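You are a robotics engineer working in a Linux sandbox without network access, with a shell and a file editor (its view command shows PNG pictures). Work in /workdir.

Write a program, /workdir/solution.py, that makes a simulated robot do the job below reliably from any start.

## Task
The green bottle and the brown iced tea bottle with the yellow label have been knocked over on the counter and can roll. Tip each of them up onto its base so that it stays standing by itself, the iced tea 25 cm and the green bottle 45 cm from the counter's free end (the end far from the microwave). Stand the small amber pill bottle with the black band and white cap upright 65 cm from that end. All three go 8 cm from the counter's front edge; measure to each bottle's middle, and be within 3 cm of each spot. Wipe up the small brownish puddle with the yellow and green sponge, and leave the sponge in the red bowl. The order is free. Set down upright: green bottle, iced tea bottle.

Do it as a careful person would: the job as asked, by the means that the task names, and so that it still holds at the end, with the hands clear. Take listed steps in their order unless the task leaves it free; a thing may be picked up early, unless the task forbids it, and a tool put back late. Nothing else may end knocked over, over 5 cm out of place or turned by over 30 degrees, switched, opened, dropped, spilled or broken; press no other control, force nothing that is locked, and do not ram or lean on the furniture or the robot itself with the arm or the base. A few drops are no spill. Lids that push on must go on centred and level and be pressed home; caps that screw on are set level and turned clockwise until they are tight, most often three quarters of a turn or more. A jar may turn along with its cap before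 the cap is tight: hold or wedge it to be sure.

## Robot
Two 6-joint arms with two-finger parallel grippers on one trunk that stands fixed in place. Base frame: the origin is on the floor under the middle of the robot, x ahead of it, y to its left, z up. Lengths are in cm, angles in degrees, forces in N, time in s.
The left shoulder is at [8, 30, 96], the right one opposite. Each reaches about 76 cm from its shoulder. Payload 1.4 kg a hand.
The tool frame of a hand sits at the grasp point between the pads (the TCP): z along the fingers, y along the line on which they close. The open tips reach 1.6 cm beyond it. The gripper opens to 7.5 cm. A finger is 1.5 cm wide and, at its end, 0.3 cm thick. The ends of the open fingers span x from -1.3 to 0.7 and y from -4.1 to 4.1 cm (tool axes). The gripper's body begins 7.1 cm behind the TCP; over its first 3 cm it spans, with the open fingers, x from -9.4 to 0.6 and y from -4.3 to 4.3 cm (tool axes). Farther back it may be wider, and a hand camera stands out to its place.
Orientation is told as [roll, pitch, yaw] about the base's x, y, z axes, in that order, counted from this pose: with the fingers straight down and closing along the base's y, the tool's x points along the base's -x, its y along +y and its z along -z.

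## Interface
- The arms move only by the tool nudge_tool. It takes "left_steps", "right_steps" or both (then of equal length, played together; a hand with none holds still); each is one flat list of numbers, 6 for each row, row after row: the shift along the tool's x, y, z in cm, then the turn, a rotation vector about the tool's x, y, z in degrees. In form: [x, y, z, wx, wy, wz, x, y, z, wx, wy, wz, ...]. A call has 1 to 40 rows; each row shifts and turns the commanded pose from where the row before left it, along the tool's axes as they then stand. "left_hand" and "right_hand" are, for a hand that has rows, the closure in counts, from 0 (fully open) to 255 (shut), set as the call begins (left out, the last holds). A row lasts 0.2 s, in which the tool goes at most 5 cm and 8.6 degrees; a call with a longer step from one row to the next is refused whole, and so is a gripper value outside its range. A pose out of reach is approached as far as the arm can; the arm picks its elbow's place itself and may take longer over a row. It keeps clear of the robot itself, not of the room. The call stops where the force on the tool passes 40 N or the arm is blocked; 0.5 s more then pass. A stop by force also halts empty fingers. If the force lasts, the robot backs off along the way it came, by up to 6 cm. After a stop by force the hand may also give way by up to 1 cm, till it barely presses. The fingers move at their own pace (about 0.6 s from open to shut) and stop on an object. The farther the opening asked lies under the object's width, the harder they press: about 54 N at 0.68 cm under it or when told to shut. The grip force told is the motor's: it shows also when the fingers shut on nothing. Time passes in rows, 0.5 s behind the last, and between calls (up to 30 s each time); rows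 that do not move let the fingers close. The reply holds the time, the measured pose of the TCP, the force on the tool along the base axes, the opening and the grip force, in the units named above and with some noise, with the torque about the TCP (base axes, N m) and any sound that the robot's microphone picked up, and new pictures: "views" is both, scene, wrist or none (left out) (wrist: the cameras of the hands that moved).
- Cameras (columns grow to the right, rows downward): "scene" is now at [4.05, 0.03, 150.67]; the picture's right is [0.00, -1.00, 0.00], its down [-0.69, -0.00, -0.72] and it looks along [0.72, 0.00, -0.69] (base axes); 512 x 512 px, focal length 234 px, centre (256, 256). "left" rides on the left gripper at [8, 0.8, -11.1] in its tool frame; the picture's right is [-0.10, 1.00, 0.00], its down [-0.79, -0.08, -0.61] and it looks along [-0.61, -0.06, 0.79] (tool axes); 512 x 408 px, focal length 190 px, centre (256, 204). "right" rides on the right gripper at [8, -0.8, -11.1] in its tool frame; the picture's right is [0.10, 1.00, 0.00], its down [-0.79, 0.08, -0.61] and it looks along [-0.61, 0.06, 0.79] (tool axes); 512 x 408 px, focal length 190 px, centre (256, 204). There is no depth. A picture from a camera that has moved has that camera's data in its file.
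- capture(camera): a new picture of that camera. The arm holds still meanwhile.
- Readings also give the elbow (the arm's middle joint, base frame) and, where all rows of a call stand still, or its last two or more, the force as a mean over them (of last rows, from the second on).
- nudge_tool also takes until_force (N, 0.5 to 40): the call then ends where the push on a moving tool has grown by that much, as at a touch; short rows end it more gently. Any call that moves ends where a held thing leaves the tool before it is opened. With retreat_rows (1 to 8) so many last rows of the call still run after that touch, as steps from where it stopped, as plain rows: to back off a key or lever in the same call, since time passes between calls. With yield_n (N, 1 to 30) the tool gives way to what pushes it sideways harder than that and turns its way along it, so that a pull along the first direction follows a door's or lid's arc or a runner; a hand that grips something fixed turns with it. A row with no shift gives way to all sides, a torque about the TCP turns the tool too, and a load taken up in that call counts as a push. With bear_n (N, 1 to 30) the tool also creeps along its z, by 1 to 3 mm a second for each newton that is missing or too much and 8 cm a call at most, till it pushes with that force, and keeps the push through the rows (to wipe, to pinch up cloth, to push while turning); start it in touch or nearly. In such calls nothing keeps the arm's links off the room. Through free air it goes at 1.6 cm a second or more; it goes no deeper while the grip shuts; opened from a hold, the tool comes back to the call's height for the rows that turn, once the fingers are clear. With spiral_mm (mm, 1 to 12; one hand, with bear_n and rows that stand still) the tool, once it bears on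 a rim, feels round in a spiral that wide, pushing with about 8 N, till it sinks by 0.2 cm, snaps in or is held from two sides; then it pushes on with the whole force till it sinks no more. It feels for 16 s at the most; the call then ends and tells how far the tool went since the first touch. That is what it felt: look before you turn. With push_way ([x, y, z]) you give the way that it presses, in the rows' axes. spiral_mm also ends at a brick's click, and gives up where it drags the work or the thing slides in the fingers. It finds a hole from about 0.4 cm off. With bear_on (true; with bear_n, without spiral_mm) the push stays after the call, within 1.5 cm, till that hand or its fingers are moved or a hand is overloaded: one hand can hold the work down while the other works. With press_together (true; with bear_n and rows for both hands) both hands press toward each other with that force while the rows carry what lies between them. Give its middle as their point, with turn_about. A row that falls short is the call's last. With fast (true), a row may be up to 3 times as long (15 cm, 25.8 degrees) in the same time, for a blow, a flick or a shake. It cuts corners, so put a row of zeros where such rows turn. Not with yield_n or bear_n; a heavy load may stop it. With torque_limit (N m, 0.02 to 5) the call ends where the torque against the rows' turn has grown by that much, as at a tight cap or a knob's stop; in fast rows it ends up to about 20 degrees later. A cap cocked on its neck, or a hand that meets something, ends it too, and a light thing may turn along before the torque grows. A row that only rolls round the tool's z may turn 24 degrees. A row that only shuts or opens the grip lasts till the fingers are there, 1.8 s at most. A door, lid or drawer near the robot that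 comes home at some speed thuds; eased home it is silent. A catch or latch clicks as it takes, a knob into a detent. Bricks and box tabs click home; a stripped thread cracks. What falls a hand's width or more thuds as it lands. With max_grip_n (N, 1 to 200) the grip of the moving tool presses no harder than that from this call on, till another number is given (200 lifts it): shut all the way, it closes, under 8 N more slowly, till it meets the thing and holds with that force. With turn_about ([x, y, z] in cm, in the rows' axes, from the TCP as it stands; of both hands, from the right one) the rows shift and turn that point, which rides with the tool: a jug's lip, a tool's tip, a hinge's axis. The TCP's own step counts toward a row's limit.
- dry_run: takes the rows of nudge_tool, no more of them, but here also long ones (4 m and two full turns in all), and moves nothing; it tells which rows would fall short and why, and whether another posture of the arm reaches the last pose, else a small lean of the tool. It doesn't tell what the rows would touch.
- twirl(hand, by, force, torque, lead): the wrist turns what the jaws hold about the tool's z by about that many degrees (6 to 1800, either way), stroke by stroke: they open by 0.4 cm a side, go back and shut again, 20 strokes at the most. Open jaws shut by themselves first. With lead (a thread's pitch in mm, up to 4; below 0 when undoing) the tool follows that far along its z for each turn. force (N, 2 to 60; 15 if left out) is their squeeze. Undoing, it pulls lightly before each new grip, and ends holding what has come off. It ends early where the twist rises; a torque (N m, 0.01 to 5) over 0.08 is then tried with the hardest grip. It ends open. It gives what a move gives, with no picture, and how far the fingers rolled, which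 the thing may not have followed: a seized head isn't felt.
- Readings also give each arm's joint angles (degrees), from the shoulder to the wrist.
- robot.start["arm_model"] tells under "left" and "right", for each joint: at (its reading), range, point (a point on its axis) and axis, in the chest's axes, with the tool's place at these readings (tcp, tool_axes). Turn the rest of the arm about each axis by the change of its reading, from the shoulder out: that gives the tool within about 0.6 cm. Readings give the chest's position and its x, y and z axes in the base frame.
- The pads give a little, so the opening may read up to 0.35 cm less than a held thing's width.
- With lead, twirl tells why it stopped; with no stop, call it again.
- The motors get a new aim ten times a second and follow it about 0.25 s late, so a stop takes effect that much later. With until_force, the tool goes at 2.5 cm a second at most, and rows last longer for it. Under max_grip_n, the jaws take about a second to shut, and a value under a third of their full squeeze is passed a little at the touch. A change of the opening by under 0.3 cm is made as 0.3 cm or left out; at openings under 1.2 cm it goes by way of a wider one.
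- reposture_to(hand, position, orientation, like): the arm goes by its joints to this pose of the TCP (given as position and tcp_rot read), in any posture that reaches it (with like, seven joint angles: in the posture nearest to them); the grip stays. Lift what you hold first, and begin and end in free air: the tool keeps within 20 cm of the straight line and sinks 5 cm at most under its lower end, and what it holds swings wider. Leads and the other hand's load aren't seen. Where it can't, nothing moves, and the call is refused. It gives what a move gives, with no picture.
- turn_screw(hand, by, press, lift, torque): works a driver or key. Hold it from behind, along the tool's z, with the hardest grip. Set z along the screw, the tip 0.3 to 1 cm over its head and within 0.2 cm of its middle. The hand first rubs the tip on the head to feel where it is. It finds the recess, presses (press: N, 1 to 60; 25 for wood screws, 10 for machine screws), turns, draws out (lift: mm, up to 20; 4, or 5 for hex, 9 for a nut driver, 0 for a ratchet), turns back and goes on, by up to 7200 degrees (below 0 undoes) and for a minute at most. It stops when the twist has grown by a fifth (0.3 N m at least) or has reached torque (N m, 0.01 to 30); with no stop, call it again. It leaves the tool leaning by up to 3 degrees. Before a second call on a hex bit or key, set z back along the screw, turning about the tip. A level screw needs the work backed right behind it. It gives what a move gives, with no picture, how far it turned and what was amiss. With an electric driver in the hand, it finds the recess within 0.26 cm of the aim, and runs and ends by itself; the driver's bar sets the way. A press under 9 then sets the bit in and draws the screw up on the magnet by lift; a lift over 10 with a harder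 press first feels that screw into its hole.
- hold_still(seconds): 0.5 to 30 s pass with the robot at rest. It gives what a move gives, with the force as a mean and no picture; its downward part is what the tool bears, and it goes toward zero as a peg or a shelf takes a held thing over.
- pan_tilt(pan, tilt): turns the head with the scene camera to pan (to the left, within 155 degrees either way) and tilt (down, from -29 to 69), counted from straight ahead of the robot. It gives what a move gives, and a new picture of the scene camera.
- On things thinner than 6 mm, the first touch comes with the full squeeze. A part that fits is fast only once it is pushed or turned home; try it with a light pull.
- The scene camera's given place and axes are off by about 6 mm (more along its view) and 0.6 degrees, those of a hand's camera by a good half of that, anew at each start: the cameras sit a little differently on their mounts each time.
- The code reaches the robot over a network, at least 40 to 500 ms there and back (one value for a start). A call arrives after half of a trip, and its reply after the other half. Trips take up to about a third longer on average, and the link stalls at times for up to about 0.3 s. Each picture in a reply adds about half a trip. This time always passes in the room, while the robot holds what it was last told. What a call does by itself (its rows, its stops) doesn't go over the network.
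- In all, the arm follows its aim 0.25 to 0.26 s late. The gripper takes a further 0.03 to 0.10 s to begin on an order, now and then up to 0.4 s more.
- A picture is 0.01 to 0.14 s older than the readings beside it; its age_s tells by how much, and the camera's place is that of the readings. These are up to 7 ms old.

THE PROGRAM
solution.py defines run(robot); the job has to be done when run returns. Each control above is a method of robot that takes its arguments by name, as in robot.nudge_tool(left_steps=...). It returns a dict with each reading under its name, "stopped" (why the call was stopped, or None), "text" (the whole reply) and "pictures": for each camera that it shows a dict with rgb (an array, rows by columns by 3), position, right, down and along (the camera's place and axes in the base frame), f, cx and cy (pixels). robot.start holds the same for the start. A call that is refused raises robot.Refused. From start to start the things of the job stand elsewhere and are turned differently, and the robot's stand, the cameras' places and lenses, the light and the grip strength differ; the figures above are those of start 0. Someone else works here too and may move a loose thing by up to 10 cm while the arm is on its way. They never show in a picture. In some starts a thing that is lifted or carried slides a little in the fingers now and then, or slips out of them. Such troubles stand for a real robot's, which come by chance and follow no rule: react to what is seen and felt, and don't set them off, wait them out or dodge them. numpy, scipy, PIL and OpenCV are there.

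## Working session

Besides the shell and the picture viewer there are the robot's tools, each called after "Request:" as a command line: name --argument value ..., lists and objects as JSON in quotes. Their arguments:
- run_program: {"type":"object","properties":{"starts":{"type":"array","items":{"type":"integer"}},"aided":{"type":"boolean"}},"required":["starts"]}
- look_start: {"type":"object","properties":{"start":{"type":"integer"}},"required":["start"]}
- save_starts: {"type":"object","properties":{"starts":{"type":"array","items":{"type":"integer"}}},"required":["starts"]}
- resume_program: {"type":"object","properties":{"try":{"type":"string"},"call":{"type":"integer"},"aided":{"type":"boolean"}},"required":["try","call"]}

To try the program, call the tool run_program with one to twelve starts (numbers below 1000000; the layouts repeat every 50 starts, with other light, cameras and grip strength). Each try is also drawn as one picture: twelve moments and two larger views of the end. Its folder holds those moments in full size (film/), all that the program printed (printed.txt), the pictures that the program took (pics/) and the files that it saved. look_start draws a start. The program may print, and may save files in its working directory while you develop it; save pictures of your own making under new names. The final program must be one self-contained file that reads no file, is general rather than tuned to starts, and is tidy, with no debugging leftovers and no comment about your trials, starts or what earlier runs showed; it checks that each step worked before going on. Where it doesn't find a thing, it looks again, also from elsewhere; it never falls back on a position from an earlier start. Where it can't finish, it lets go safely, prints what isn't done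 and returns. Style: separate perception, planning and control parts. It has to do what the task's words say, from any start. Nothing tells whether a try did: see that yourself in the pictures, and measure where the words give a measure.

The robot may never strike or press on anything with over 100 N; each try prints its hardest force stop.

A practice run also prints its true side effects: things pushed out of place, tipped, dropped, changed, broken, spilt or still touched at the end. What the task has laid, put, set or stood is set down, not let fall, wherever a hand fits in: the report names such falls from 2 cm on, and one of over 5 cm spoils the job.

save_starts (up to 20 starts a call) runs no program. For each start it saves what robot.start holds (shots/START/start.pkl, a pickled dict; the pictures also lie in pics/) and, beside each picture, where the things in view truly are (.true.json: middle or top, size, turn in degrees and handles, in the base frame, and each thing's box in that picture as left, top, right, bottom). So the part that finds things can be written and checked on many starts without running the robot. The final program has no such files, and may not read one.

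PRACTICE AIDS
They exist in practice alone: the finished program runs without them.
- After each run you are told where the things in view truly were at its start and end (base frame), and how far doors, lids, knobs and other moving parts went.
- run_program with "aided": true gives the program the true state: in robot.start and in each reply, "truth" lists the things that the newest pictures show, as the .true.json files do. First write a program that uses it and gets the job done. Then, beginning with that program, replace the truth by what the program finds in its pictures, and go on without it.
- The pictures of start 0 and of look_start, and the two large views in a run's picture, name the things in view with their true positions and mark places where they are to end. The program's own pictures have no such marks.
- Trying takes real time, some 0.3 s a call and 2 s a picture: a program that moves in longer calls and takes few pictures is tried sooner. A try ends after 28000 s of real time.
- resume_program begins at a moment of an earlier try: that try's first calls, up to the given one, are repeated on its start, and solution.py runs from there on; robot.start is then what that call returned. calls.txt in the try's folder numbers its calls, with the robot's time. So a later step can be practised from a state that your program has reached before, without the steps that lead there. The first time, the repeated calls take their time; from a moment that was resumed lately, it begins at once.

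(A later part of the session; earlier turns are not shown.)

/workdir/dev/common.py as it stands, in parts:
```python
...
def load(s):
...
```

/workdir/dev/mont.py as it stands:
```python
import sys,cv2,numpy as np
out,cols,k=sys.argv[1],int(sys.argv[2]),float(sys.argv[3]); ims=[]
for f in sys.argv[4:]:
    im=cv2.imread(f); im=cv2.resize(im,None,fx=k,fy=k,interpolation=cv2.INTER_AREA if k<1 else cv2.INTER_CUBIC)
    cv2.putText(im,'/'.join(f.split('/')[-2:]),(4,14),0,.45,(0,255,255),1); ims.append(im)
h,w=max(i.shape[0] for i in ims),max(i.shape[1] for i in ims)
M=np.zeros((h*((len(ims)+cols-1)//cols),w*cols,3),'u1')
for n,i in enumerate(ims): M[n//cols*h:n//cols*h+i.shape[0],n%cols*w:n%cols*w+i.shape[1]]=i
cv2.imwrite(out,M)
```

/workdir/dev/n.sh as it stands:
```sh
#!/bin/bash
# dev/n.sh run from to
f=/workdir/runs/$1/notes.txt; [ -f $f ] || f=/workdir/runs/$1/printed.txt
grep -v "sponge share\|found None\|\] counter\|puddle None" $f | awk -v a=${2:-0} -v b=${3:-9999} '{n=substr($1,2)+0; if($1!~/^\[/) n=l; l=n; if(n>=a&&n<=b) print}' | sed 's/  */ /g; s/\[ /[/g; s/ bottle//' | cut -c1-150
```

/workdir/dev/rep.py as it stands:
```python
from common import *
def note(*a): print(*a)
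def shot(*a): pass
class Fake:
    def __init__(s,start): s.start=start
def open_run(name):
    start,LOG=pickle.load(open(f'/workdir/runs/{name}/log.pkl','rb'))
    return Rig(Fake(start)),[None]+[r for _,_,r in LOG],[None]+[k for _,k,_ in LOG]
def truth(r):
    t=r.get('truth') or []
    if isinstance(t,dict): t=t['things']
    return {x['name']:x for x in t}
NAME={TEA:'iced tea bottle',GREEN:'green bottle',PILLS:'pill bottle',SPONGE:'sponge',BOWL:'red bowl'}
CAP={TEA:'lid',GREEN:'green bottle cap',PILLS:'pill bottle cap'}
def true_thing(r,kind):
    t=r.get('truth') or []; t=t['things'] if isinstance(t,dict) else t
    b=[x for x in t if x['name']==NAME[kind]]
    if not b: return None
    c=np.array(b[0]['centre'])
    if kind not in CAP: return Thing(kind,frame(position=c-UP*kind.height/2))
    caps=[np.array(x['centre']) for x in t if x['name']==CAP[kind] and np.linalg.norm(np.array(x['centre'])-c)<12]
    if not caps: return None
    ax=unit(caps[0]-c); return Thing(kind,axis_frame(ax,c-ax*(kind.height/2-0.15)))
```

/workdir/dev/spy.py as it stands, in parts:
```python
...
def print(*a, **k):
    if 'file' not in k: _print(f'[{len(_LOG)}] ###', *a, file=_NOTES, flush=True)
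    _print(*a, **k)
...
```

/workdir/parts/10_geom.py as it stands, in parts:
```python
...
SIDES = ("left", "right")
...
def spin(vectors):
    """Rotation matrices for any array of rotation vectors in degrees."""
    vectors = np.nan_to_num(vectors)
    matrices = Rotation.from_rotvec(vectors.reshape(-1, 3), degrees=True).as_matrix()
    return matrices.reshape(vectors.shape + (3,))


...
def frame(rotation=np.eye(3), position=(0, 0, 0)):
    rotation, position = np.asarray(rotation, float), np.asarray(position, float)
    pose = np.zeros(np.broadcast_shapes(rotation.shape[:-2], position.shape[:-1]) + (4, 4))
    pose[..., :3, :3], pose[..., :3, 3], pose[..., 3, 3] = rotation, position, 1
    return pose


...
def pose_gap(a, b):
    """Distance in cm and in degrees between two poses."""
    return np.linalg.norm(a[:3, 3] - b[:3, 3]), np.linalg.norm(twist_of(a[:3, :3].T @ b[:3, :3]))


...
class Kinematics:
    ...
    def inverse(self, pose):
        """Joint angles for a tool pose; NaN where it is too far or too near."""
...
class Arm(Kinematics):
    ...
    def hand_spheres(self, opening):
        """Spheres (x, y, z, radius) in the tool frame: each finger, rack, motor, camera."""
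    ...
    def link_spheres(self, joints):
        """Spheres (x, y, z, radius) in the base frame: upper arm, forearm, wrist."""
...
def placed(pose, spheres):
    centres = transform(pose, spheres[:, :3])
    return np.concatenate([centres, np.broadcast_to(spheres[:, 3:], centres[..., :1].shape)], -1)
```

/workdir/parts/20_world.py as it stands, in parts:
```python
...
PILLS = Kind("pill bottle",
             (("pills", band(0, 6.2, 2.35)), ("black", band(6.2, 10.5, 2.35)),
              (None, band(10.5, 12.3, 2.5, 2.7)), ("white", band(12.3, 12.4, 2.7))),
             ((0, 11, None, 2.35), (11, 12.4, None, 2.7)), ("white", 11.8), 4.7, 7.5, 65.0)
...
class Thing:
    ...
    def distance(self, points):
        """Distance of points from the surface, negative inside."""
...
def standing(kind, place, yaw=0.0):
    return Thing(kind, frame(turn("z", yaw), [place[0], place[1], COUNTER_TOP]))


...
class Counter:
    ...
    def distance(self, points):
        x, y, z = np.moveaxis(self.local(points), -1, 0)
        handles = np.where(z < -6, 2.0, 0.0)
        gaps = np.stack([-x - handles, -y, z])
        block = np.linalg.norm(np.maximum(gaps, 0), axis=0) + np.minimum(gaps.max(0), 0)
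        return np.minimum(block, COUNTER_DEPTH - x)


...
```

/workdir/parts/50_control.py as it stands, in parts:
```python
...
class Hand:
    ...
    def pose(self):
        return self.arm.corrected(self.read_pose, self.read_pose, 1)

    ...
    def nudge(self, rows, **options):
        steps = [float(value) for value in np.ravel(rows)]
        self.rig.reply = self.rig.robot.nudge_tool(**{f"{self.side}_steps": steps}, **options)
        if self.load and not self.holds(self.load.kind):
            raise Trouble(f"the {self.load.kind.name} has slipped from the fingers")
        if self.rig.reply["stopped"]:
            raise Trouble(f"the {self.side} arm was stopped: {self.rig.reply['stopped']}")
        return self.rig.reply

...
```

Request:
run_program --starts '[157,161,162,168,165,159,34,39]' --aided true

```text
start 157: the program ran to its end; ended at 222 s after 87 calls; force stops 0; side effects: none; picture: runs/014_start157/film.png
truly, at the start (base frame, cm): pill bottle middle [57.5, 20.0, 98.6], turned 0.0 degrees; counter top top [68.5, 12.0, 92.5], turned 0.0 degrees; green bottle middle [54.7, -8.4, 95.2], turned -88.0 degrees; iced tea bottle middle [44.2, -27.1, 95.8], turned -87.0 degrees; sponge middle [42.1, 29.7, 94.1]; red bowl middle [71.2, 11.3, 95.5], turned -15.0 degrees; lid middle [34.5, -27.6, 95.8], turned -87.0 degrees; pill bottle cap middle [57.5, 20.0, 104.4], turned 0.0 degrees; second counter drawer middle [55.3, 38.0, 77.3], slid to 0.0 (shut 0.0, open 40.0); green bottle cap middle [47.6, -8.4, 95.2], turned -88.0 degrees
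truly, at the end (base frame, cm): pill bottle middle [57.5, 20.0, 98.6], turned 0.0 degrees; counter top top [68.5, 12.0, 92.5], turned 0.0 degrees; green bottle middle [54.7, -8.4, 95.2], turned -88.0 degrees; iced tea bottle middle [44.2, -27.1, 95.8], turned -87.0 degrees; sponge middle [71.3, 11.0, 96.4]; red bowl middle [71.2, 11.3, 95.5], turned -15.0 degrees; lid middle [34.5, -27.6, 95.8], turned -87.0 degrees
truly, parts that move: second counter drawer slides from 0 (shut) to 400 (open) mm: 0 at the start, 0 to 0 on the way, 0 at the end; top counter drawer slides from 0 (shut) to 400 (open) mm: 0 at the start, 0 to 0 on the way, 0 at the end
The job is done.

start 161: the program ran to its end; ended at 253 s after 93 calls; force stops 0; side effects: none; picture: runs/014_start161/film.png
truly, at the start (base frame, cm): pill bottle middle [57.5, 20.0, 98.6], turned 0.0 degrees; counter top top [68.5, 12.0, 92.5], turned 0.0 degrees; green bottle middle [54.7, -8.4, 95.2], turned -88.0 degrees; iced tea bottle middle [44.2, -27.1, 95.8], turned -87.0 degrees; sponge middle [37.3, 44.5, 94.1]; red bowl middle [70.3, 18.2, 95.5], turned 18.0 degrees; lid middle [34.5, -27.6, 95.8], turned -87.0 degrees; pill bottle cap middle [57.5, 20.0, 104.4], turned 0.0 degrees; second counter drawer middle [55.3, 38.0, 77.3], slid to 0.0 (shut 0.0, open 40.0); green bottle cap middle [47.6, -8.4, 95.2], turned -88.0 degrees
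truly, at the end (base frame, cm): pill bottle middle [57.5, 20.0, 98.6], turned 0.0 degrees; counter top top [68.5, 12.0, 92.5], turned 0.0 degrees; green bottle middle [54.7, -8.4, 95.2], turned -88.0 degrees; iced tea bottle middle [44.2, -27.1, 95.8], turned -87.0 degrees; sponge middle [70.5, 18.3, 96.5]; red bowl middle [70.3, 18.2, 95.5], turned 18.0 degrees; lid middle [34.5, -27.6, 95.8], turned -87.0 degrees
truly, parts that move: second counter drawer slides from 0 (shut) to 400 (open) mm: 0 at the start, 0 to 0 on the way, 0 at the end; soup can ring pull turns from 0 (shut) to 90 (open) degrees: -0 at the start, -0 to -0 on the way, -0 at the end
The job is done.

start 162: the program ran to its end; ended at 288 s after 103 calls; force stops 0; side effects: none; picture: runs/014_start162/film.png
truly, at the start (base frame, cm): pill bottle middle [57.5, 25.0, 98.6], turned 0.0 degrees; counter top top [68.5, 17.0, 92.5], turned 0.0 degrees; green bottle middle [54.7, -3.4, 95.2], turned -88.0 degrees; iced tea bottle middle [44.2, -22.1, 95.8], turned -87.0 degrees; sponge middle [44.4, 44.0, 94.1]; red bowl middle [71.6, 12.5, 95.5], turned 3.0 degrees; lid middle [34.5, -22.6, 95.8], turned -87.0 degrees; pill bottle cap middle [57.5, 25.0, 104.4], turned 0.0 degrees; second counter drawer middle [55.3, 43.0, 77.3], slid to 0.0 (shut 0.0, open 40.0); green bottle cap middle [47.6, -3.4, 95.2], turned -88.0 degrees
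truly, at the end (base frame, cm): pill bottle middle [57.5, 25.0, 98.6], turned 0.0 degrees; counter top top [68.5, 17.0, 92.5], turned 0.0 degrees; green bottle middle [54.7, -3.4, 95.2], turned -88.0 degrees; iced tea bottle middle [44.2, -22.1, 95.8], turned -87.0 degrees; sponge middle [71.6, 12.7, 96.4]; red bowl middle [71.6, 12.5, 95.5], turned 3.0 degrees
truly, parts that move: second counter drawer slides from 0 (shut) to 400 (open) mm: 0 at the start, 0 to 0 on the way, 0 at the end; soup can ring pull turns from 0 (shut) to 90 (open) degrees: -0 at the start, -0 to -0 on the way, -0 at the end; top counter drawer slides from 0 (shut) to 400 (open) mm: 0 at the start, 0 to 0 on the way, 0 at the end
The job is done.

start 168: the program ran to its end; ended at 264 s after 103 calls; force stops 0; side effects: none; picture: runs/014_start168/film.png
truly, at the start (base frame, cm): pill bottle middle [57.5, 20.0, 98.6], turned 0.0 degrees; counter top top [68.5, 12.0, 92.5], turned 0.0 degrees; green bottle middle [54.7, -8.4, 95.2], turned -88.0 degrees; iced tea bottle middle [44.2, -27.1, 95.8], turned -87.0 degrees; sponge middle [45.5, 36.5, 94.1]; red bowl middle [75.5, 7.5, 95.5], turned 81.0 degrees; lid middle [34.5, -27.6, 95.8], turned -87.0 degrees; pill bottle cap middle [57.5, 20.0, 104.4], turned 0.0 degrees; second counter drawer middle [55.3, 38.0, 77.3], slid to 0.0 (shut 0.0, open 40.0); green bottle cap middle [47.6, -8.4, 95.2], turned -88.0 degrees
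truly, at the end (base frame, cm): pill bottle middle [57.5, 20.0, 98.6], turned 0.0 degrees; counter top top [68.5, 12.0, 92.5], turned 0.0 degrees; green bottle middle [54.7, -8.4, 95.2], turned -88.0 degrees; iced tea bottle middle [44.2, -27.1, 95.8], turned -87.0 degrees; sponge middle [75.7, 7.5, 96.5]; red bowl middle [75.5, 7.5, 95.5], turned 81.0 degrees
truly, parts that move: second counter drawer slides from 0 (shut) to 400 (open) mm: 0 at the start, 0 to 0 on the way, 0 at the end; top counter drawer slides from 0 (shut) to 400 (open) mm: 0 at the start, 0 to 0 on the way, 0 at the end
The job is done.

start 165: the program ran to its end; ended at 282 s after 93 calls; force stops 0; side effects: none; picture: runs/014_start165/film.png
truly, at the start (base frame, cm): pill bottle middle [57.5, 25.0, 98.6], turned 0.0 degrees; counter top top [68.5, 17.0, 92.5], turned 0.0 degrees; green bottle middle [54.7, -3.4, 95.2], turned -88.0 degrees; iced tea bottle middle [44.2, -22.1, 95.8], turned -87.0 degrees; sponge middle [40.3, 47.3, 94.1]; red bowl middle [72.2, 23.9, 95.5], turned 41.0 degrees; pill bottle cap middle [57.5, 25.0, 104.4], turned 0.0 degrees; lid middle [34.5, -22.6, 95.8], turned -87.0 degrees; second counter drawer middle [55.3, 43.0, 77.3], slid to 0.0 (shut 0.0, open 40.0); green bottle cap middle [47.6, -3.4, 95.2], turned -88.0 degrees
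truly, at the end (base frame, cm): pill bottle middle [57.5, 25.0, 98.6], turned 0.0 degrees; counter top top [68.5, 17.0, 92.5], turned 0.0 degrees; green bottle middle [54.7, -3.4, 95.2], turned -88.0 degrees; iced tea bottle middle [44.2, -22.1, 95.8], turned -87.0 degrees; sponge middle [72.5, 23.8, 96.4]; red bowl middle [72.2, 23.9, 95.5], turned 41.0 degrees
truly, parts that move: second counter drawer slides from 0 (shut) to 400 (open) mm: 0 at the start, 0 to 0 on the way, 0 at the end
The job is done.

start 159: the program ran to its end; ended at 267 s after 102 calls; force stops 0; side effects: none; picture: runs/014_start159/film.png
truly, at the start (base frame, cm): pill bottle middle [57.5, 25.0, 98.6], turned 0.0 degrees; counter top top [68.5, 17.0, 92.5], turned 0.0 degrees; green bottle middle [54.7, -3.4, 95.2], turned -88.0 degrees; iced tea bottle middle [44.2, -22.1, 95.8], turned -87.0 degrees; sponge middle [39.7, 49.0, 94.1]; red bowl middle [73.5, 19.8, 95.5], turned -136.0 degrees; lid middle [34.5, -22.6, 95.8], turned -87.0 degrees; pill bottle cap middle [57.5, 25.0, 104.4], turned 0.0 degrees; green bottle cap middle [47.6, -3.4, 95.2], turned -88.0 degrees; second counter drawer middle [55.3, 43.0, 77.3], slid to 0.0 (shut 0.0, open 40.0)
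truly, at the end (base frame, cm): pill bottle middle [57.5, 25.0, 98.6], turned 0.0 degrees; counter top top [68.5, 17.0, 92.5], turned 0.0 degrees; green bottle middle [54.7, -3.4, 95.2], turned -88.0 degrees; iced tea bottle middle [44.2, -22.1, 95.8], turned -87.0 degrees; sponge middle [73.5, 19.6, 96.3]; red bowl middle [73.5, 19.8, 95.5], turned -136.0 degrees
truly, parts that move: second counter drawer slides from 0 (shut) to 400 (open) mm: 0 at the start, 0 to 0 on the way, 0 at the end; top counter drawer slides from 0 (shut) to 400 (open) mm: 0 at the start, 0 to 0 on the way, 0 at the end
The job is done.

start 34: the program ran to its end; ended at 317 s after 114 calls; force stops 0; side effects: none; picture: runs/014_start34/film.png
truly, at the start (base frame, cm): pill bottle middle [57.5, 15.0, 98.6], turned 0.0 degrees; counter top top [68.5, 7.0, 92.5], turned 0.0 degrees; green bottle middle [54.7, -13.4, 95.2], turned -88.0 degrees; iced tea bottle middle [44.2, -32.1, 95.8], turned -87.0 degrees; sponge middle [44.8, 20.5, 94.1]; red bowl middle [75.8, 9.1, 95.5], turned -111.0 degrees; lid middle [34.5, -32.6, 95.8], turned -87.0 degrees; pill bottle cap middle [57.5, 15.0, 104.4], turned 0.0 degrees; second counter drawer middle [55.3, 33.0, 77.3], slid to 0.0 (shut 0.0, open 40.0); green bottle cap middle [47.6, -13.4, 95.2], turned -88.0 degrees; top counter drawer middle [55.3, -27.0, 77.3], slid to 0.0 (shut 0.0, open 40.0)
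truly, at the end (base frame, cm): pill bottle middle [57.5, 15.0, 98.6], turned 0.0 degrees; counter top top [68.5, 7.0, 92.5], turned 0.0 degrees; green bottle middle [54.7, -13.4, 95.2], turned -88.0 degrees; iced tea bottle middle [44.2, -32.1, 95.8], turned -87.0 degrees; sponge middle [75.9, 9.0, 96.4]; red bowl middle [76.0, 9.0, 95.5], turned -112.0 degrees; lid middle [34.5, -32.6, 95.8], turned -87.0 degrees
truly, parts that move: second counter drawer slides from 0 (shut) to 400 (open) mm: 0 at the start, 0 to 0 on the way, 0 at the end; top counter drawer slides from 0 (shut) to 400 (open) mm: 0 at the start, 0 to 0 on the way, 0 at the end
Starting over with the sponge: the fingers have missed the sponge
The job is done.

start 39: the program ran to its end; ended at 260 s after 107 calls; force stops 1, the hardest at 40 N; side effects: pill bottle tipped; picture: runs/014_start39/film.png
truly, at the start (base frame, cm): pill bottle middle [57.5, 25.0, 98.6], turned 0.0 degrees; counter top top [68.5, 17.0, 92.5], turned 0.0 degrees; green bottle middle [54.7, -3.4, 95.2], turned -88.0 degrees; iced tea bottle middle [44.2, -22.1, 95.8], turned -87.0 degrees; sponge middle [37.3, 39.1, 94.1]; red bowl middle [80.1, 18.8, 95.5], turned -114.0 degrees; pill bottle cap middle [57.5, 25.0, 104.4], turned 0.0 degrees; lid middle [34.5, -22.6, 95.8], turned -87.0 degrees; second counter drawer middle [55.3, 43.0, 77.3], slid to 0.0 (shut 0.0, open 40.0); green bottle cap middle [47.6, -3.4, 95.2], turned -88.0 degrees
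truly, at the end (base frame, cm): pill bottle middle [58.4, 25.1, 95.0], turned 40.0 degrees; counter top top [68.5, 17.0, 92.5], turned 0.0 degrees; green bottle middle [54.7, -3.4, 95.2], turned -88.0 degrees; iced tea bottle middle [44.2, -22.1, 95.8], turned -87.0 degrees; sponge middle [80.0, 18.7, 96.2]; red bowl middle [80.0, 18.7, 95.5], turned -113.0 degrees
truly, parts that move: second counter drawer slides from 0 (shut) to 400 (open) mm: 0 at the start, 0 to 0 on the way, 0 at the end
Starting over with the sponge: the left arm was stopped: stopped in row 3 (left hand): the force on the tool passed its limit at 40 N (the readings are from after the stop); the commanded pose is now the measured one
The job is done.
```

```bash
cd /workdir; dev/n.sh 014_start39 0 60 | grep -v "again" | cut -c1-150; n=$(grep -n "reply: stopped" runs/014_start39/notes.txt | head -1 | sed 's/.*\[\([0-9]*\)\].*/\1/'); sed -n "$((n-8)),$((n+3))p" runs/014_start39/calls_full.txt | sed "s/'push_way[^}]*}//; s/nudge_tool//" | cut -c1-170;  dev/n.sh 014_start34 0 60 | grep -v "again\|found [gipr]" | cut -c1-150
```

```text
[2] mount [-0.18 0.1 0.23]
[5] mount [0.73 0. -0.46]
[8] found green 0.88 [21.53 47.15 2.7 ] [-1. -0.03 0. ]
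[8] found sponge 0.86 [4.52 89.87 1.55] [0. 0. 1.]
[8] found red bowl 0.86 [47.41 69.3 2.95] [0. 0. 1.]
[8] found iced tea 0.83 [10.92 28.14 3.3 ] [-1. -0.04 0. ]
[8] found pill 0.81 [24.99 75.71 6.2 ] [0. 0. 1.]
[8] puddle [55.22 25.11 90.83 0. ]
[8] grasp sponge left 1.95 [37.05 39.81 94.7 ] [0.71 0.04 -0.71]
[10] look left [-24.3 -21.6 120.1 38. 75.6 -14.2] [1.54 7.01]
[10] moved sponge [-0.35 -0.14 0.17] 0.00
[10] aim 1.95 [36.7 39.66 95.05] [0.71 0.05 -0.71]
[14] look left [-21.6 -23.4 130.8 22.9 79.4 -15.5] [0.28 0.33]
[14] moved sponge [0.17 -0. -0.06] 0.00
[14] aim 1.95 [36.87 39.66 94.93] [0.71 0.03 -0.71]
[20] gripped 3.96 [0.19 0.03 -0.05]
[23] look left [-22. -21.8 129.6 24. 78. -16.2] [0.11 0.26]
[23] in hand 1182 [0.18 0.24 0. -1.05 0. ] 0.15 0.82
[23] carry 1.00 [51.52 38.19 94.94] [0.69 0. -0.72]
[25] look left [-12. 7.1 103.6 19. 83.5 -11.4] [0.7 0.48]
[25] in hand 1182 [0. 0. 0. 0. 0.] 0.83 0.83
[25] carry 1.00 [51.52 38.19 94.94] [0.69 0. -0.72]
[32] down [0.98 0.25 -0.12] 3.97
[33] wiped [1.25 0.64 -0.16] 3.97 13.00 [5.8, 0.4, 4.7]
[41] down [0.92 0.32 -0.16] 3.97
[42] wiped [1.01 0.62 -0.21] 3.97 13.33 [5.4, 0.6, 3.7]
[50] down [0.93 0.4 -0.2 ] 3.97
[51] wiped [1.1 0.6 -0.26] 3.97 13.33 [5.7, 0.4, 2.9]
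[59] down [1. 0.26 -0.28] 3.97
[60] wiped [0.75 0.49 -0.3 ] 3.97 13.33 [2.0, -0.2, 4.2]
[93]  {'left_steps': 1} t=222.4 p=[75.39, 17.54, 108.14] F=[5.9, -0.8, 1.3] w=3.21 g=7.2 stop=None | ''
[94]  {'left_steps': 1} t=223.4 p=[75.11, 17.66, 108.66] F=[15.1, -5.1, 3.5] w=3.21 g=8.2 stop=None | ''
[95]  {'left_steps': 1} t=224.4 p=[75.03, 17.53, 110.37] F=[11.8, -3.7, 3.4] w=3.21 g=7.3 stop=None | ''
[96]  {'left_steps': 9} t=226.8 p=[77.45, 17.63, 103.27] F=[-16.0, 4.3, -2.6] w=3.21 g=7.4 stop=None | ''
[97]  {'left_steps': 1} t=227.6 p=[77.58, 17.78, 103.06] F=[-12.1, 3.3, -1.9] w=3.21 g=7.9 stop=None | ''
[98]  {'left_steps': 1} t=228.3 p=[77.72, 17.91, 102.55] F=[15.0, -4.9, 4.8] w=3.21 g=8.0 stop=None | ''
[99]  {'left_steps': 5, 'max_grip_n': 200, 'left_hand': 31} t=230.1 p=[77.7, 17.86, 102.54] F=[9.0, -4.0, 3.3] w=6.61 g=0.1 stop=None | ''
[100]  {'left_steps': 4} t=231.6 p=[77.61, 18.1, 104.41] F=[-17.1, 3.8, -3.2] w=6.61 g=0.1 stop=None | ''
[101]  {'left_steps': 5, 'max_grip_n': 200, 'left_hand': 0} t=232.7 p=[77.51, 18.01, 101.3] F=[15.9, -2.8, 2.9] w=7.5 g=0.0 stop=stopped in row 3 (left hand): the force o
[102]  {'left_steps': 5, 'max_grip_n': 200, 'left_hand': 0} t=234.3 p=[77.57, 17.98, 102.13] F=[15.4, -4.4, 4.3] w=7.5 g=0.1 stop=None | ''
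[103]  {'left_steps': 11} t=237.1 p=[70.83, 17.33, 108.83] F=[11.0, -3.3, 4.2] w=7.5 g=0.0 stop=None | ''
[104]  {'left_steps': 39} t=245.8 p=[10.78, 58.73, 118.88] F=[1.8, 0.4, 0.0] w=7.5 g=0.0 stop=None | ''
[2] mount [-0.18 -0.32 0.4 ]
[5] mount [0.4 0.11 -0.17]
[8] found sponge 0.85 [12.35 81.96 1.55] [0. 0. 1.]
[8] puddle [60.22 25.51 91.77 0. ]
[8] grasp sponge left -0.60 [44.99 23.31 94.7 ] [0.26 0.59 -0.77]
[10] look left [32.3 28.5 74.3 84.5 128.7 -77.6] [1.65 1.06]
[10] moved sponge [-0.2 -0. 0.6] 0.00
[10] aim -0.04 [43.99 21.48 95.9 ] [0.39 0.53 -0.75]
[12] look left [38.3 23.6 80.9 77.5 131.4 -73.8] [0.22 0.26]
[12] moved sponge [-0.21 -0.1 0.39] 0.00
[12] aim 0.05 [43.79 21.38 96.68] [0.38 0.53 -0.75]
[16] look left [35.3 24.7 86.1 68. 131.6 -76.5] [0.15 0.47]
[16] moved sponge [0.05 0.06 0.2 ] 0.00
[16] aim 0.08 [43.84 21.43 97.08] [0.38 0.53 -0.75]
[22] gripped 1.30 [0.04 0.27 0.25]
[22] ### Starting over with the sponge: the fingers have missed the sponge
[26] found sponge 0.81 [14.46 81.41 1.55] [0. 0. 1.]
[26] puddle [61.11 25.54 91.84 0. ]
[26] grasp sponge left 1.23 [47.46 22.54 94.7 ] [0.41 0.58 -0.71]
[28] look left [23.7 24.1 68.4 75.7 134.4 73.4] [1.39 1.01]
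[28] moved sponge [-0.42 -0.27 0.32] 0.00
[28] aim 1.36 [45.88 20.65 95.35] [0.44 0.57 -0.7 ]
[30] look left [29.5 20.1 76.2 75.1 136.2 91.2] [0.32 0.42]
[30] moved sponge [-0.1 -0.17 0.09] 0.00
[30] aim 1.72 [45.78 20.48 95.53] [0.43 0.57 -0.7 ]
[34] look left [26.6 21.6 82.1 65.1 135.3 88.2] [0.2 0.53]
[34] moved sponge [0.14 0.15 -0.14] 0.00
[34] aim 1.78 [45.92 20.63 95.25] [0.45 0.56 -0.7 ]
[39] gripped 3.52 [0.1 0.02 0.22]
[42] look left [25.8 20.5 84. 62.6 135.1 85.6] [0.1 0.31]
[42] in hand 1188 [0.24 0.12 -1.5 -1.05 0. ] 0.06 0.70
[42] carry 0.98 [51.98 27.24 95.16] [0.68 0.12 -0.72]
[44] look left [7. 15.8 93.8 27.8 102.1 14. ] [0.59 0.86]
[44] in hand 1188 [-0.06 0.06 -0.3 0. 0.3 ] 0.70 0.71
[44] carry 0.98 [51.98 27.24 95.16] [0.68 0.12 -0.72]
[49] down [0.69 -0.03 0.52] 3.22
[50] wiped [0.53 -0.02 0.37] 3.22 13.52 [5.3, 0.2, 3.5]
[57] down [0.67 0. 0.49] 3.22
[58] wiped [0.51 0.11 0.34] 3.22 13.64 [5.4, 0.3, 3.7]
```

View /workdir/runs/014_start39/film.png

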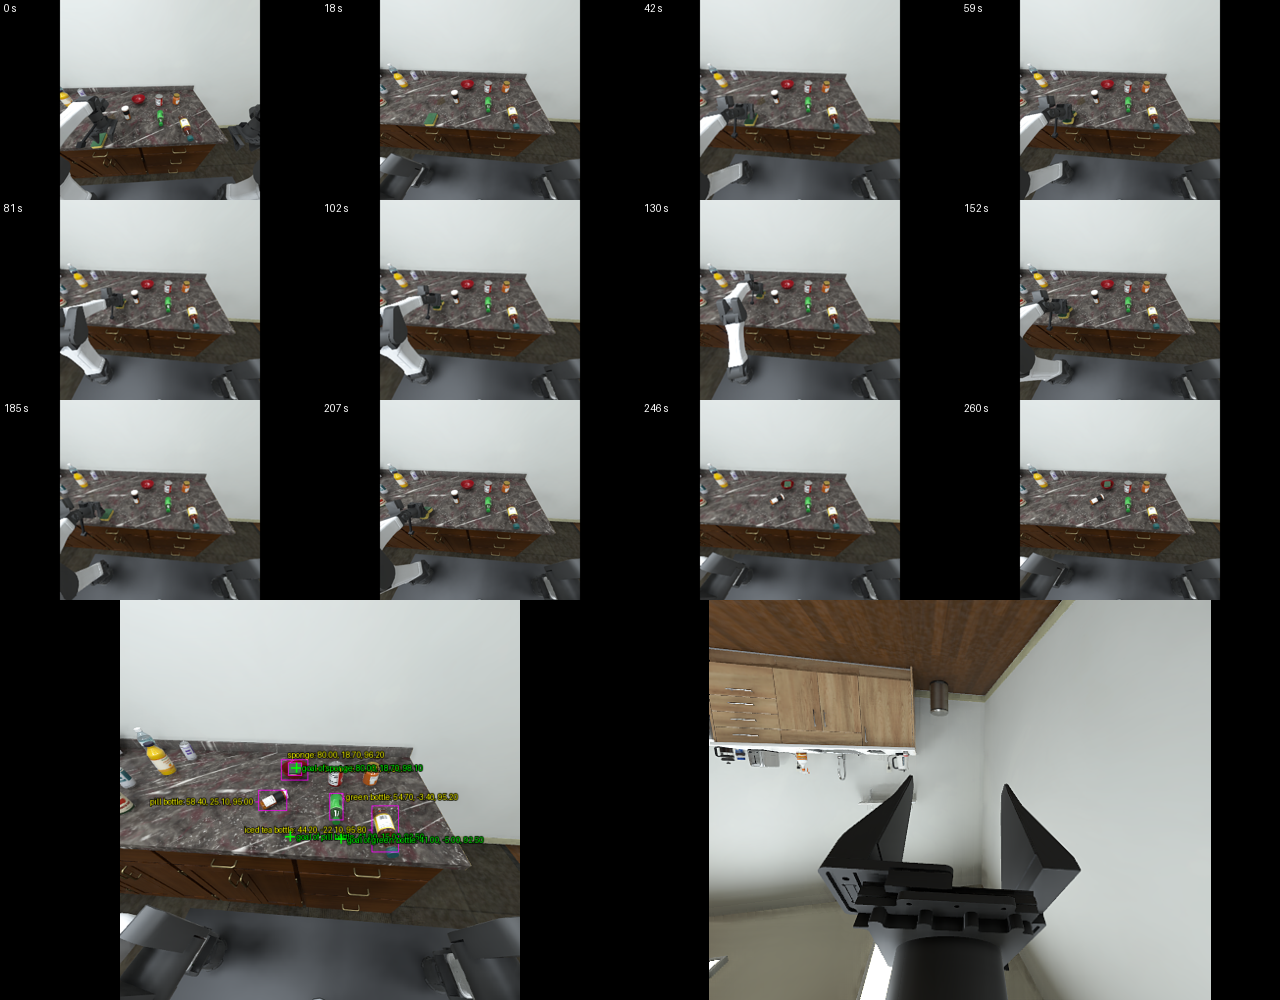

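```bash
cd /workdir; export OMP_NUM_THREADS=1; dev/n.sh 014_start39 78 110 | grep -v "again" | cut -c1-150 | head -24; cat > /tmp/t.py <<'EOF'
import sys; sys.path.insert(0,'/workdir/dev')
from rep import *
rig,R,K=open_run('014_start39'); h=rig.hands['left']
P=standing(PILLS,[57.5,25.0])
for i in range(88,105):
    rig.reply=R[i]; t=truth(R[i]).get('pill bottle')
    g=[np.round((P.distance(s[:,:3])-s[:,3]).min(),1) for s in h.spheres+h.arm.link_spheres(h.joints)]
    print(i,h.joints,t and t['centre'],*g,R[i]['left_position'],R[i]['left_tcp_rot'])
print(R[101]['text'][:400])
EOF
python3 /tmp/t.py; python3 dev/mont.py view/a.png 3 0.9 $(ls runs/014_start39/fit_09*| tail -2) runs/014_start34/fit_010_1.png runs/014_start34/fit_010_2.png runs/014_start34/fit_012_3.png runs/014_start34/fit_016_5.png
```

```text
[80] look left [-35.3 -17.7 136. 0.4 61.8 -21.6] None
[80] moved sponge [-0.14 -0.18 0.19] 0.00
[80] aim 0.33 [39.79 45.05 95.3 ] [0.87 0.01 -0.5 ]
[86] gripped 3.76 [0.32 -0. 0.37]
[89] look left [-35. -18.1 134.4 4.1 62. -21. ] None
[89] in hand 1201 [0.42 0.36 0. -2.1 0.3 ] 0.11 0.60
[89] carry -0.54 [78.05 19.3 99.99] [0.95 0.13 -0.28]
[91] look left [14.2 54.2 36. 8.1 112.8 2.2] None
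[91] in hand 1201 [-0.12 0.06 -0.3 -1.05 0.3 ] 0.59 0.59
[91] moved red bowl [-0.16 -1.33 1.1 ] 0.00
[91] carry -0.53 [77.89 18.01 101.09] [0.95 0.11 -0.28]
[101] reply: stopped in row 3 (left hand): the force on the tool passed its limit at 40 N (the readings are from after the stop); the commanded pose i
[101] ### Starting over with the sponge: the left arm was stopped: stopped in row 3 (left hand): the force on the tool passed its limit at 40 N (the r
[105] found green 0.88 [21.55 47.15 2.7 ] [-1. -0.03 0. ]
[105] found red bowl 0.87 [47.3 69.25 2.95] [0. 0. 1.]
[105] found iced tea 0.82 [10.94 28.14 3.3 ] [-1. -0.04 0. ]
[105] found sponge 0.41 [50.65 69.99 1.55] [0. 0. 1.]
[105] found pill 0.35 [28.54 73.13 2.35] [-0.81 0.59 0. ]
[105] found pill 0.35 [28.54 73.13 2.35] [-0.81 0.59 0. ]
[107] found pill 0.51 [25.9 75.63 2.35] [0.66 -0.75 0. ]
[107] ### The job is done.
88 [-35.  -18.2 134.4   4.1  62.  -21. ] [57.5, 25.0, 98.6] 22.1 25.0 23.7 27.4 31.6 42.9 33.6 30.7 [39.19, 45.4, 100.54] [11.0, -62.9, -9.0]
89 [-35.  -18.1 134.4   4.1  62.  -21. ] [57.5, 25.0, 98.6] 22.1 25.0 23.7 27.5 31.6 42.9 33.6 30.6 [39.19, 45.42, 100.55] [11.0, -62.9, -9.0]
90 [ 14.1  54.2  35.9   8.1 112.8   2.2] [58.5, 25.3, 95.2] 13.3 10.4 8.7 9.8 4.3 21.4 8.9 8.9 [75.29, 19.04, 109.83] [7.4, -82.4, 1.4]
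91 [ 14.2  54.2  36.    8.1 112.8   2.2] [58.4, 25.1, 95.0] 13.3 10.3 8.6 9.7 4.2 21.4 8.9 8.9 [75.26, 19.03, 109.78] [7.6, -82.3, 1.2]
92 [ 15.1  56.7  32.2  12.7 112.5   2.4] [58.4, 25.1, 95.0] 13.3 10.0 8.2 9.4 4.8 20.7 8.8 8.7 [75.14, 17.77, 108.04] [11.0, -79.1, -3.3]
93 [ 15.2  58.   30.1  13.  112.5   2.4] [58.4, 25.1, 95.0] 13.6 10.3 8.5 9.6 5.2 20.3 8.7 8.8 [75.39, 17.54, 108.14] [10.6, -79.6, -3.1]
94 [ 15.   56.2  32.4  12.2 112.    2.7] [58.4, 25.1, 95.0] 13.5 10.2 8.5 9.8 4.9 20.8 9.1 9.0 [75.11, 17.66, 108.66] [7.7, -79.9, -0.5]
95 [ 15.2  55.5  31.5  11.7 112.    2.8] [58.4, 25.1, 95.0] 14.1 10.9 9.3 10.7 5.0 21.1 10.0 10.0 [75.03, 17.53, 110.37] [3.8, -81.9, 3.2]
96 [ 14.5  62.4  34.1   3.2 111.7   2.7] [58.4, 25.1, 95.0] 14.4 11.1 8.4 6.8 6.8 19.0 3.7 5.3 [77.45, 17.63, 103.27] [5.9, -81.0, 1.5]
97 [ 14.4  62.9  33.5   3.3 111.7   2.5] [58.4, 25.1, 95.0] 14.4 11.1 8.4 6.7 6.8 18.8 3.5 5.2 [77.58, 17.78, 103.06] [7.0, -80.9, 0.4]
98 [ 14.3  63.3  33.9   2.5 111.6   2.5] [58.4, 25.1, 95.0] 14.5 11.2 8.5 6.5 6.8 18.7 3.0 5.0 [77.72, 17.91, 102.55] [7.1, -80.9, 0.5]
99 [ 14.2  63.   34.5   2.2 111.3   2.4] [58.4, 25.1, 95.0] 15.6 10.5 8.5 6.5 6.7 18.8 3.0 4.9 [77.7, 17.86, 102.54] [7.4, -80.9, -0.2]
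100 [ 14.   63.5  29.5   6.3 111.1   2.4] [58.4, 25.1, 95.0] 15.4 10.4 8.5 7.2 6.6 18.6 4.3 5.7 [77.61, 18.1, 104.41] [6.7, -81.3, 0.6]
101 [ 14.1  64.5  31.9   6.3 111.2   2.4] [58.4, 25.1, 95.0] 15.8 10.3 8.4 6.3 6.3 18.4 2.8 4.7 [77.51, 18.01, 101.3] [10.6, -78.0, -3.3]
102 [ 14.1  64.3  30.9   6.6 111.2   2.4] [58.4, 25.1, 95.0] 15.8 10.3 8.4 6.5 6.4 18.5 3.3 5.0 [77.57, 17.98, 102.13] [9.7, -78.8, -2.5]
103 [ 16.6  41.7  56.    5.7 113.4   2.6] [58.4, 25.1, 95.0] 12.9 6.7 6.7 9.6 3.4 26.4 11.4 9.8 [70.83, 17.33, 108.83] [12.6, -77.4, -5.6]
104 [-81.9 -26.4  93.5  52.8  87.7   0.3] [58.4, 25.1, 95.0] 50.3 59.0 51.3 54.0 50.7 43.7 47.7 53.3 [10.78, 58.73, 118.88] [-2.9, -60.0, 82.6]
time: 232.7
left_position: [77.51, 18.01, 101.3]
left_tcp_rot: [10.6, -78.0, -3.3]
left_wrist_force: [15.9, -2.8, 2.9]
left_mean force: [-27.61, 6.93, -5.34]
left_moment: [0.03, 0.18, 0.0]
left_grip_width: 7.5
left_grip_force: 0.0
left_joint angles: [14.1, 64.5, 0.0, 31.9, 6.3, 111.2, 2.4]
left_elbow: [31.0, 23.7, 107.4]
right_position: [11.05, -58.84, 119.9]
right_tcp_rot: [2.6, -60.4, -82.3]
rig
```

View /workdir/view/a.png

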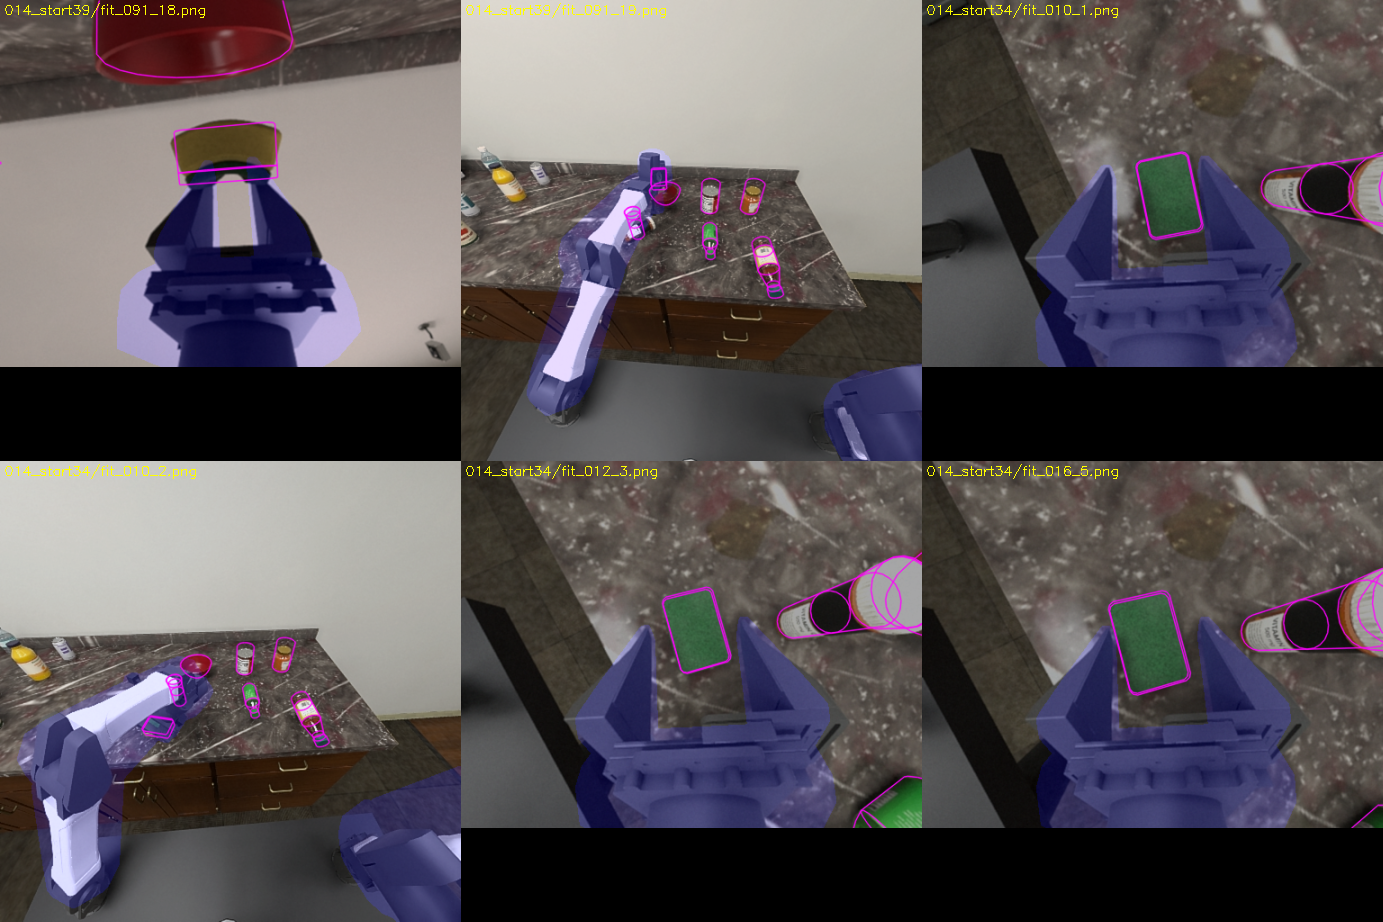

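```bash
cd /workdir; export OMP_NUM_THREADS=1; cat > dev/stray.py <<'EOF'
import sys; sys.path.insert(0,'/workdir/dev')
from rep import *
E=[]
for name in sys.argv[1:]:
    rig,R,K=open_run(name); R[0]=rig.robot.start
    def M(i,s): rig.reply=R[i]; return rig.hands[s].read_pose
    C={s:M(0,s) for s in SIDES}; known={s:True for s in SIDES}
    for i in range(1,len(R)):
        for s in SIDES:
            if s+'_steps' not in K[i]: continue
            rows=np.reshape(K[i][s+'_steps'],(-1,6)); T=np.eye(4)
            for r in rows: T=T@frame(spin(r[3:]),r[:3])
            before=C[s]; C[s]=C[s]@T
            if 'bear_n' in K[i]: known[s]=False
            if R[i]['stopped']: C[s]=M(i,s); known[s]=True
            d=np.linalg.norm(T[:3,3])
            if d>20:
                P=M(i-1,s)@T; e=M(i,s)[:3,3]-P[:3,3]
                c=M(i,s)[:3,3]-C[s][:3,3] if known[s] else np.full(3,np.nan)
                E.append([d,*e,pose_gap(P,M(i,s))[1],*c,pose_gap(C[s],M(i,s))[1] if known[s] else np.nan])
                if len(sys.argv)==2: print(i,s,np.round(E[-1],1))
E=np.array(E); n=np.linalg.norm(E[:,1:4],axis=1); print(len(E),'rel: mean',E[:,1:5].mean(0),'sd',E[:,1:5].std(0),'pct',np.percentile(n,[50,90,99,100]))
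k=~np.isnan(E[:,5]); n=np.linalg.norm(E[k,5:8],axis=1); print(k.sum(),'abs: mean',E[k,5:].mean(0),'sd',E[k,5:].std(0),'pct',np.percentile(n,[50,90,99,100]))
EOF
python3 dev/stray.py 014_start39;  python3 dev/stray.py 013_start159; python3 dev/stray.py $(ls runs | grep ^013)
```

```text
1 left [20.3  0.1 -0.1 -0.1  0.8  0.1 -0.1 -0.1  0.8]
3 left [32.2 -0.   0.1  0.   0.7  0.1  0.1  0.2  0.6]
4 right [23.2 -0.   0.  -0.5  1.4 -0.   0.  -0.5  1.4]
6 right [32.1  0.1 -0.2  0.3  1.6  0.  -0.1  0.4  0.8]
9 left [35.6 -0.   0.   0.5  0.8 -0.1  0.2  0.4  0.5]
74 left [34.8  0.1  0.1 -0.1  1.1  nan  nan  nan  nan]
76 left [32.7  0.1  0.2  0.8  1.4  nan  nan  nan  nan]
90 left [45.5 -0.   0.2  1.8  1.9  nan  nan  nan  nan]
104 left [73.5 -0.3  0.  -1.   1.5 -0.1  0.4  0.4  1. ]
9 rel: mean [-0.    0.03  0.18  1.24] sd [0.13 0.11 0.75 0.4 ] pct [0.47 1.21 1.73 1.79]
6 abs: mean [0.01 0.1  0.13 0.84] sd [0.09 0.16 0.33 0.28] pct [0.42 0.54 0.59 0.59]
1 left [20.4  0.  -0.  -0.2  0.5  0.  -0.  -0.2  0.5]
3 left [32.1  0.  -0.1  0.3  1.2  0.1 -0.1  0.2  0.8]
4 right [23.2 -0.1 -0.1 -0.4  1.1 -0.1 -0.1 -0.4  1.1]
6 right [31.9  0.3  0.1  0.1  1.   0.1  0.1  0.1  0.4]
9 right [72.3 -0.1 -0.2  0.6  0.5 -0.1 -0.2  0.5  0.3]
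28 right [58.3  0.5 -0.2 -0.6  1.4  nan  nan  nan  nan]
30 right [50.7 -0.2 -0.3  0.1  0.7  nan  nan  nan  nan]
50 right [40.6  0.2 -0.2 -0.7  1.5  nan  nan  nan  nan]
52 left [54.5  0.   0.2  0.5  0.5 -0.1  0.1  0.4  0.5]
61 left [20.2  0.4  0.1  0.2  0.8  0.2 -0.  -0.4  0.7]
71 left [52.4 -0.3 -0.1 -0.3  0.7  nan  nan  nan  nan]
73 left [34.  -0.   0.2  0.5  0.5  nan  nan  nan  nan]
109 left [44.5 -0.2  0.1 -0.2  0.9  nan  nan  nan  nan]
111 left [43.   0.  -0.2  0.4  0.1  nan  nan  nan  nan]
122 left [30.6 -0.1  0.1  1.3  0.8  nan  nan  nan  nan]
129 left [69.5 -0.2  0.5  0.1  1.2  nan  nan  nan  nan]
16 rel: mean [ 0.01 -0.01  0.12  0.84] sd [0.23 0.2  0.49 0.36] pct [0.49 0.75 1.23 1.31]
7 abs: mean [ 0.03 -0.04  0.04  0.61] sd [0.11 0.09 0.33 0.24] pct [0.41 0.46 0.51 0.52]
196 rel: mean [-0.04  0.04  0.13  0.92] sd [0.2  0.21 0.47 0.36] pct [0.46 0.84 1.51 1.57]
79 abs: mean [ 0.01 -0.03  0.06  0.6 ] sd [0.11 0.14 0.33 0.25] pct [0.34 0.52 0.76 0.78]
```

```bash
cd /workdir; export OMP_NUM_THREADS=1; python3 dev/replay.py 014_start39; cat > /tmp/t.py <<'EOF'
import sys; sys.path.insert(0,'/workdir/dev')
from rep import *
rig,R,K=open_run('014_start39'); h=rig.hands['left']; S=pickle.load(open('/workdir/runs/014_start39/state.pkl','rb'))
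h.arm.error=S[89]['err']['left']; print(h.arm.error.T); P=Thing(PILLS,S[89]['things']['pill bottle']); print(P.middle)
rig.reply=R[89]; T=h.read_pose
for r in np.reshape(K[90]['left_steps'],(-1,6)):
    T=T@frame(spin(r[3:]),r[:3]); q=h.arm.inverse(T); X=h.arm.pose(q)
    G=[placed(X,g) for g in h.arm.hand_spheres(3.5)]+h.arm.link_spheres(q)
    d=[P.distance(s[:,:3])-s[:,3] for s in G]
    print(np.round(X[:3,3],1),*['%5.1f'%x.min() for x in d],np.round(G[4][-1,:3],1),np.round(q))
EOF
python3 /tmp/t.py; ls runs/014_start39/film
```

```text
Starting over with the green bottle: the right arm did not arrive
014_start39 diverged 11 AssertionError()
00_0s.png
01_18s.png
02_42s.png
03_59s.png
04_81s.png
05_102s.png
06_130s.png
07_152s.png
08_185s.png
09_207s.png
10_246s.png
11_260s.pngTraceback (most recent call last):
  File "/tmp/t.py", line 4, in <module>
    h.arm.error=S[89]['err']['left']; print(h.arm.error.T); P=Thing(PILLS,S[89]['things']['pill bottle']); print(P.middle)
                ~^^^^
IndexError: list index out of range
```

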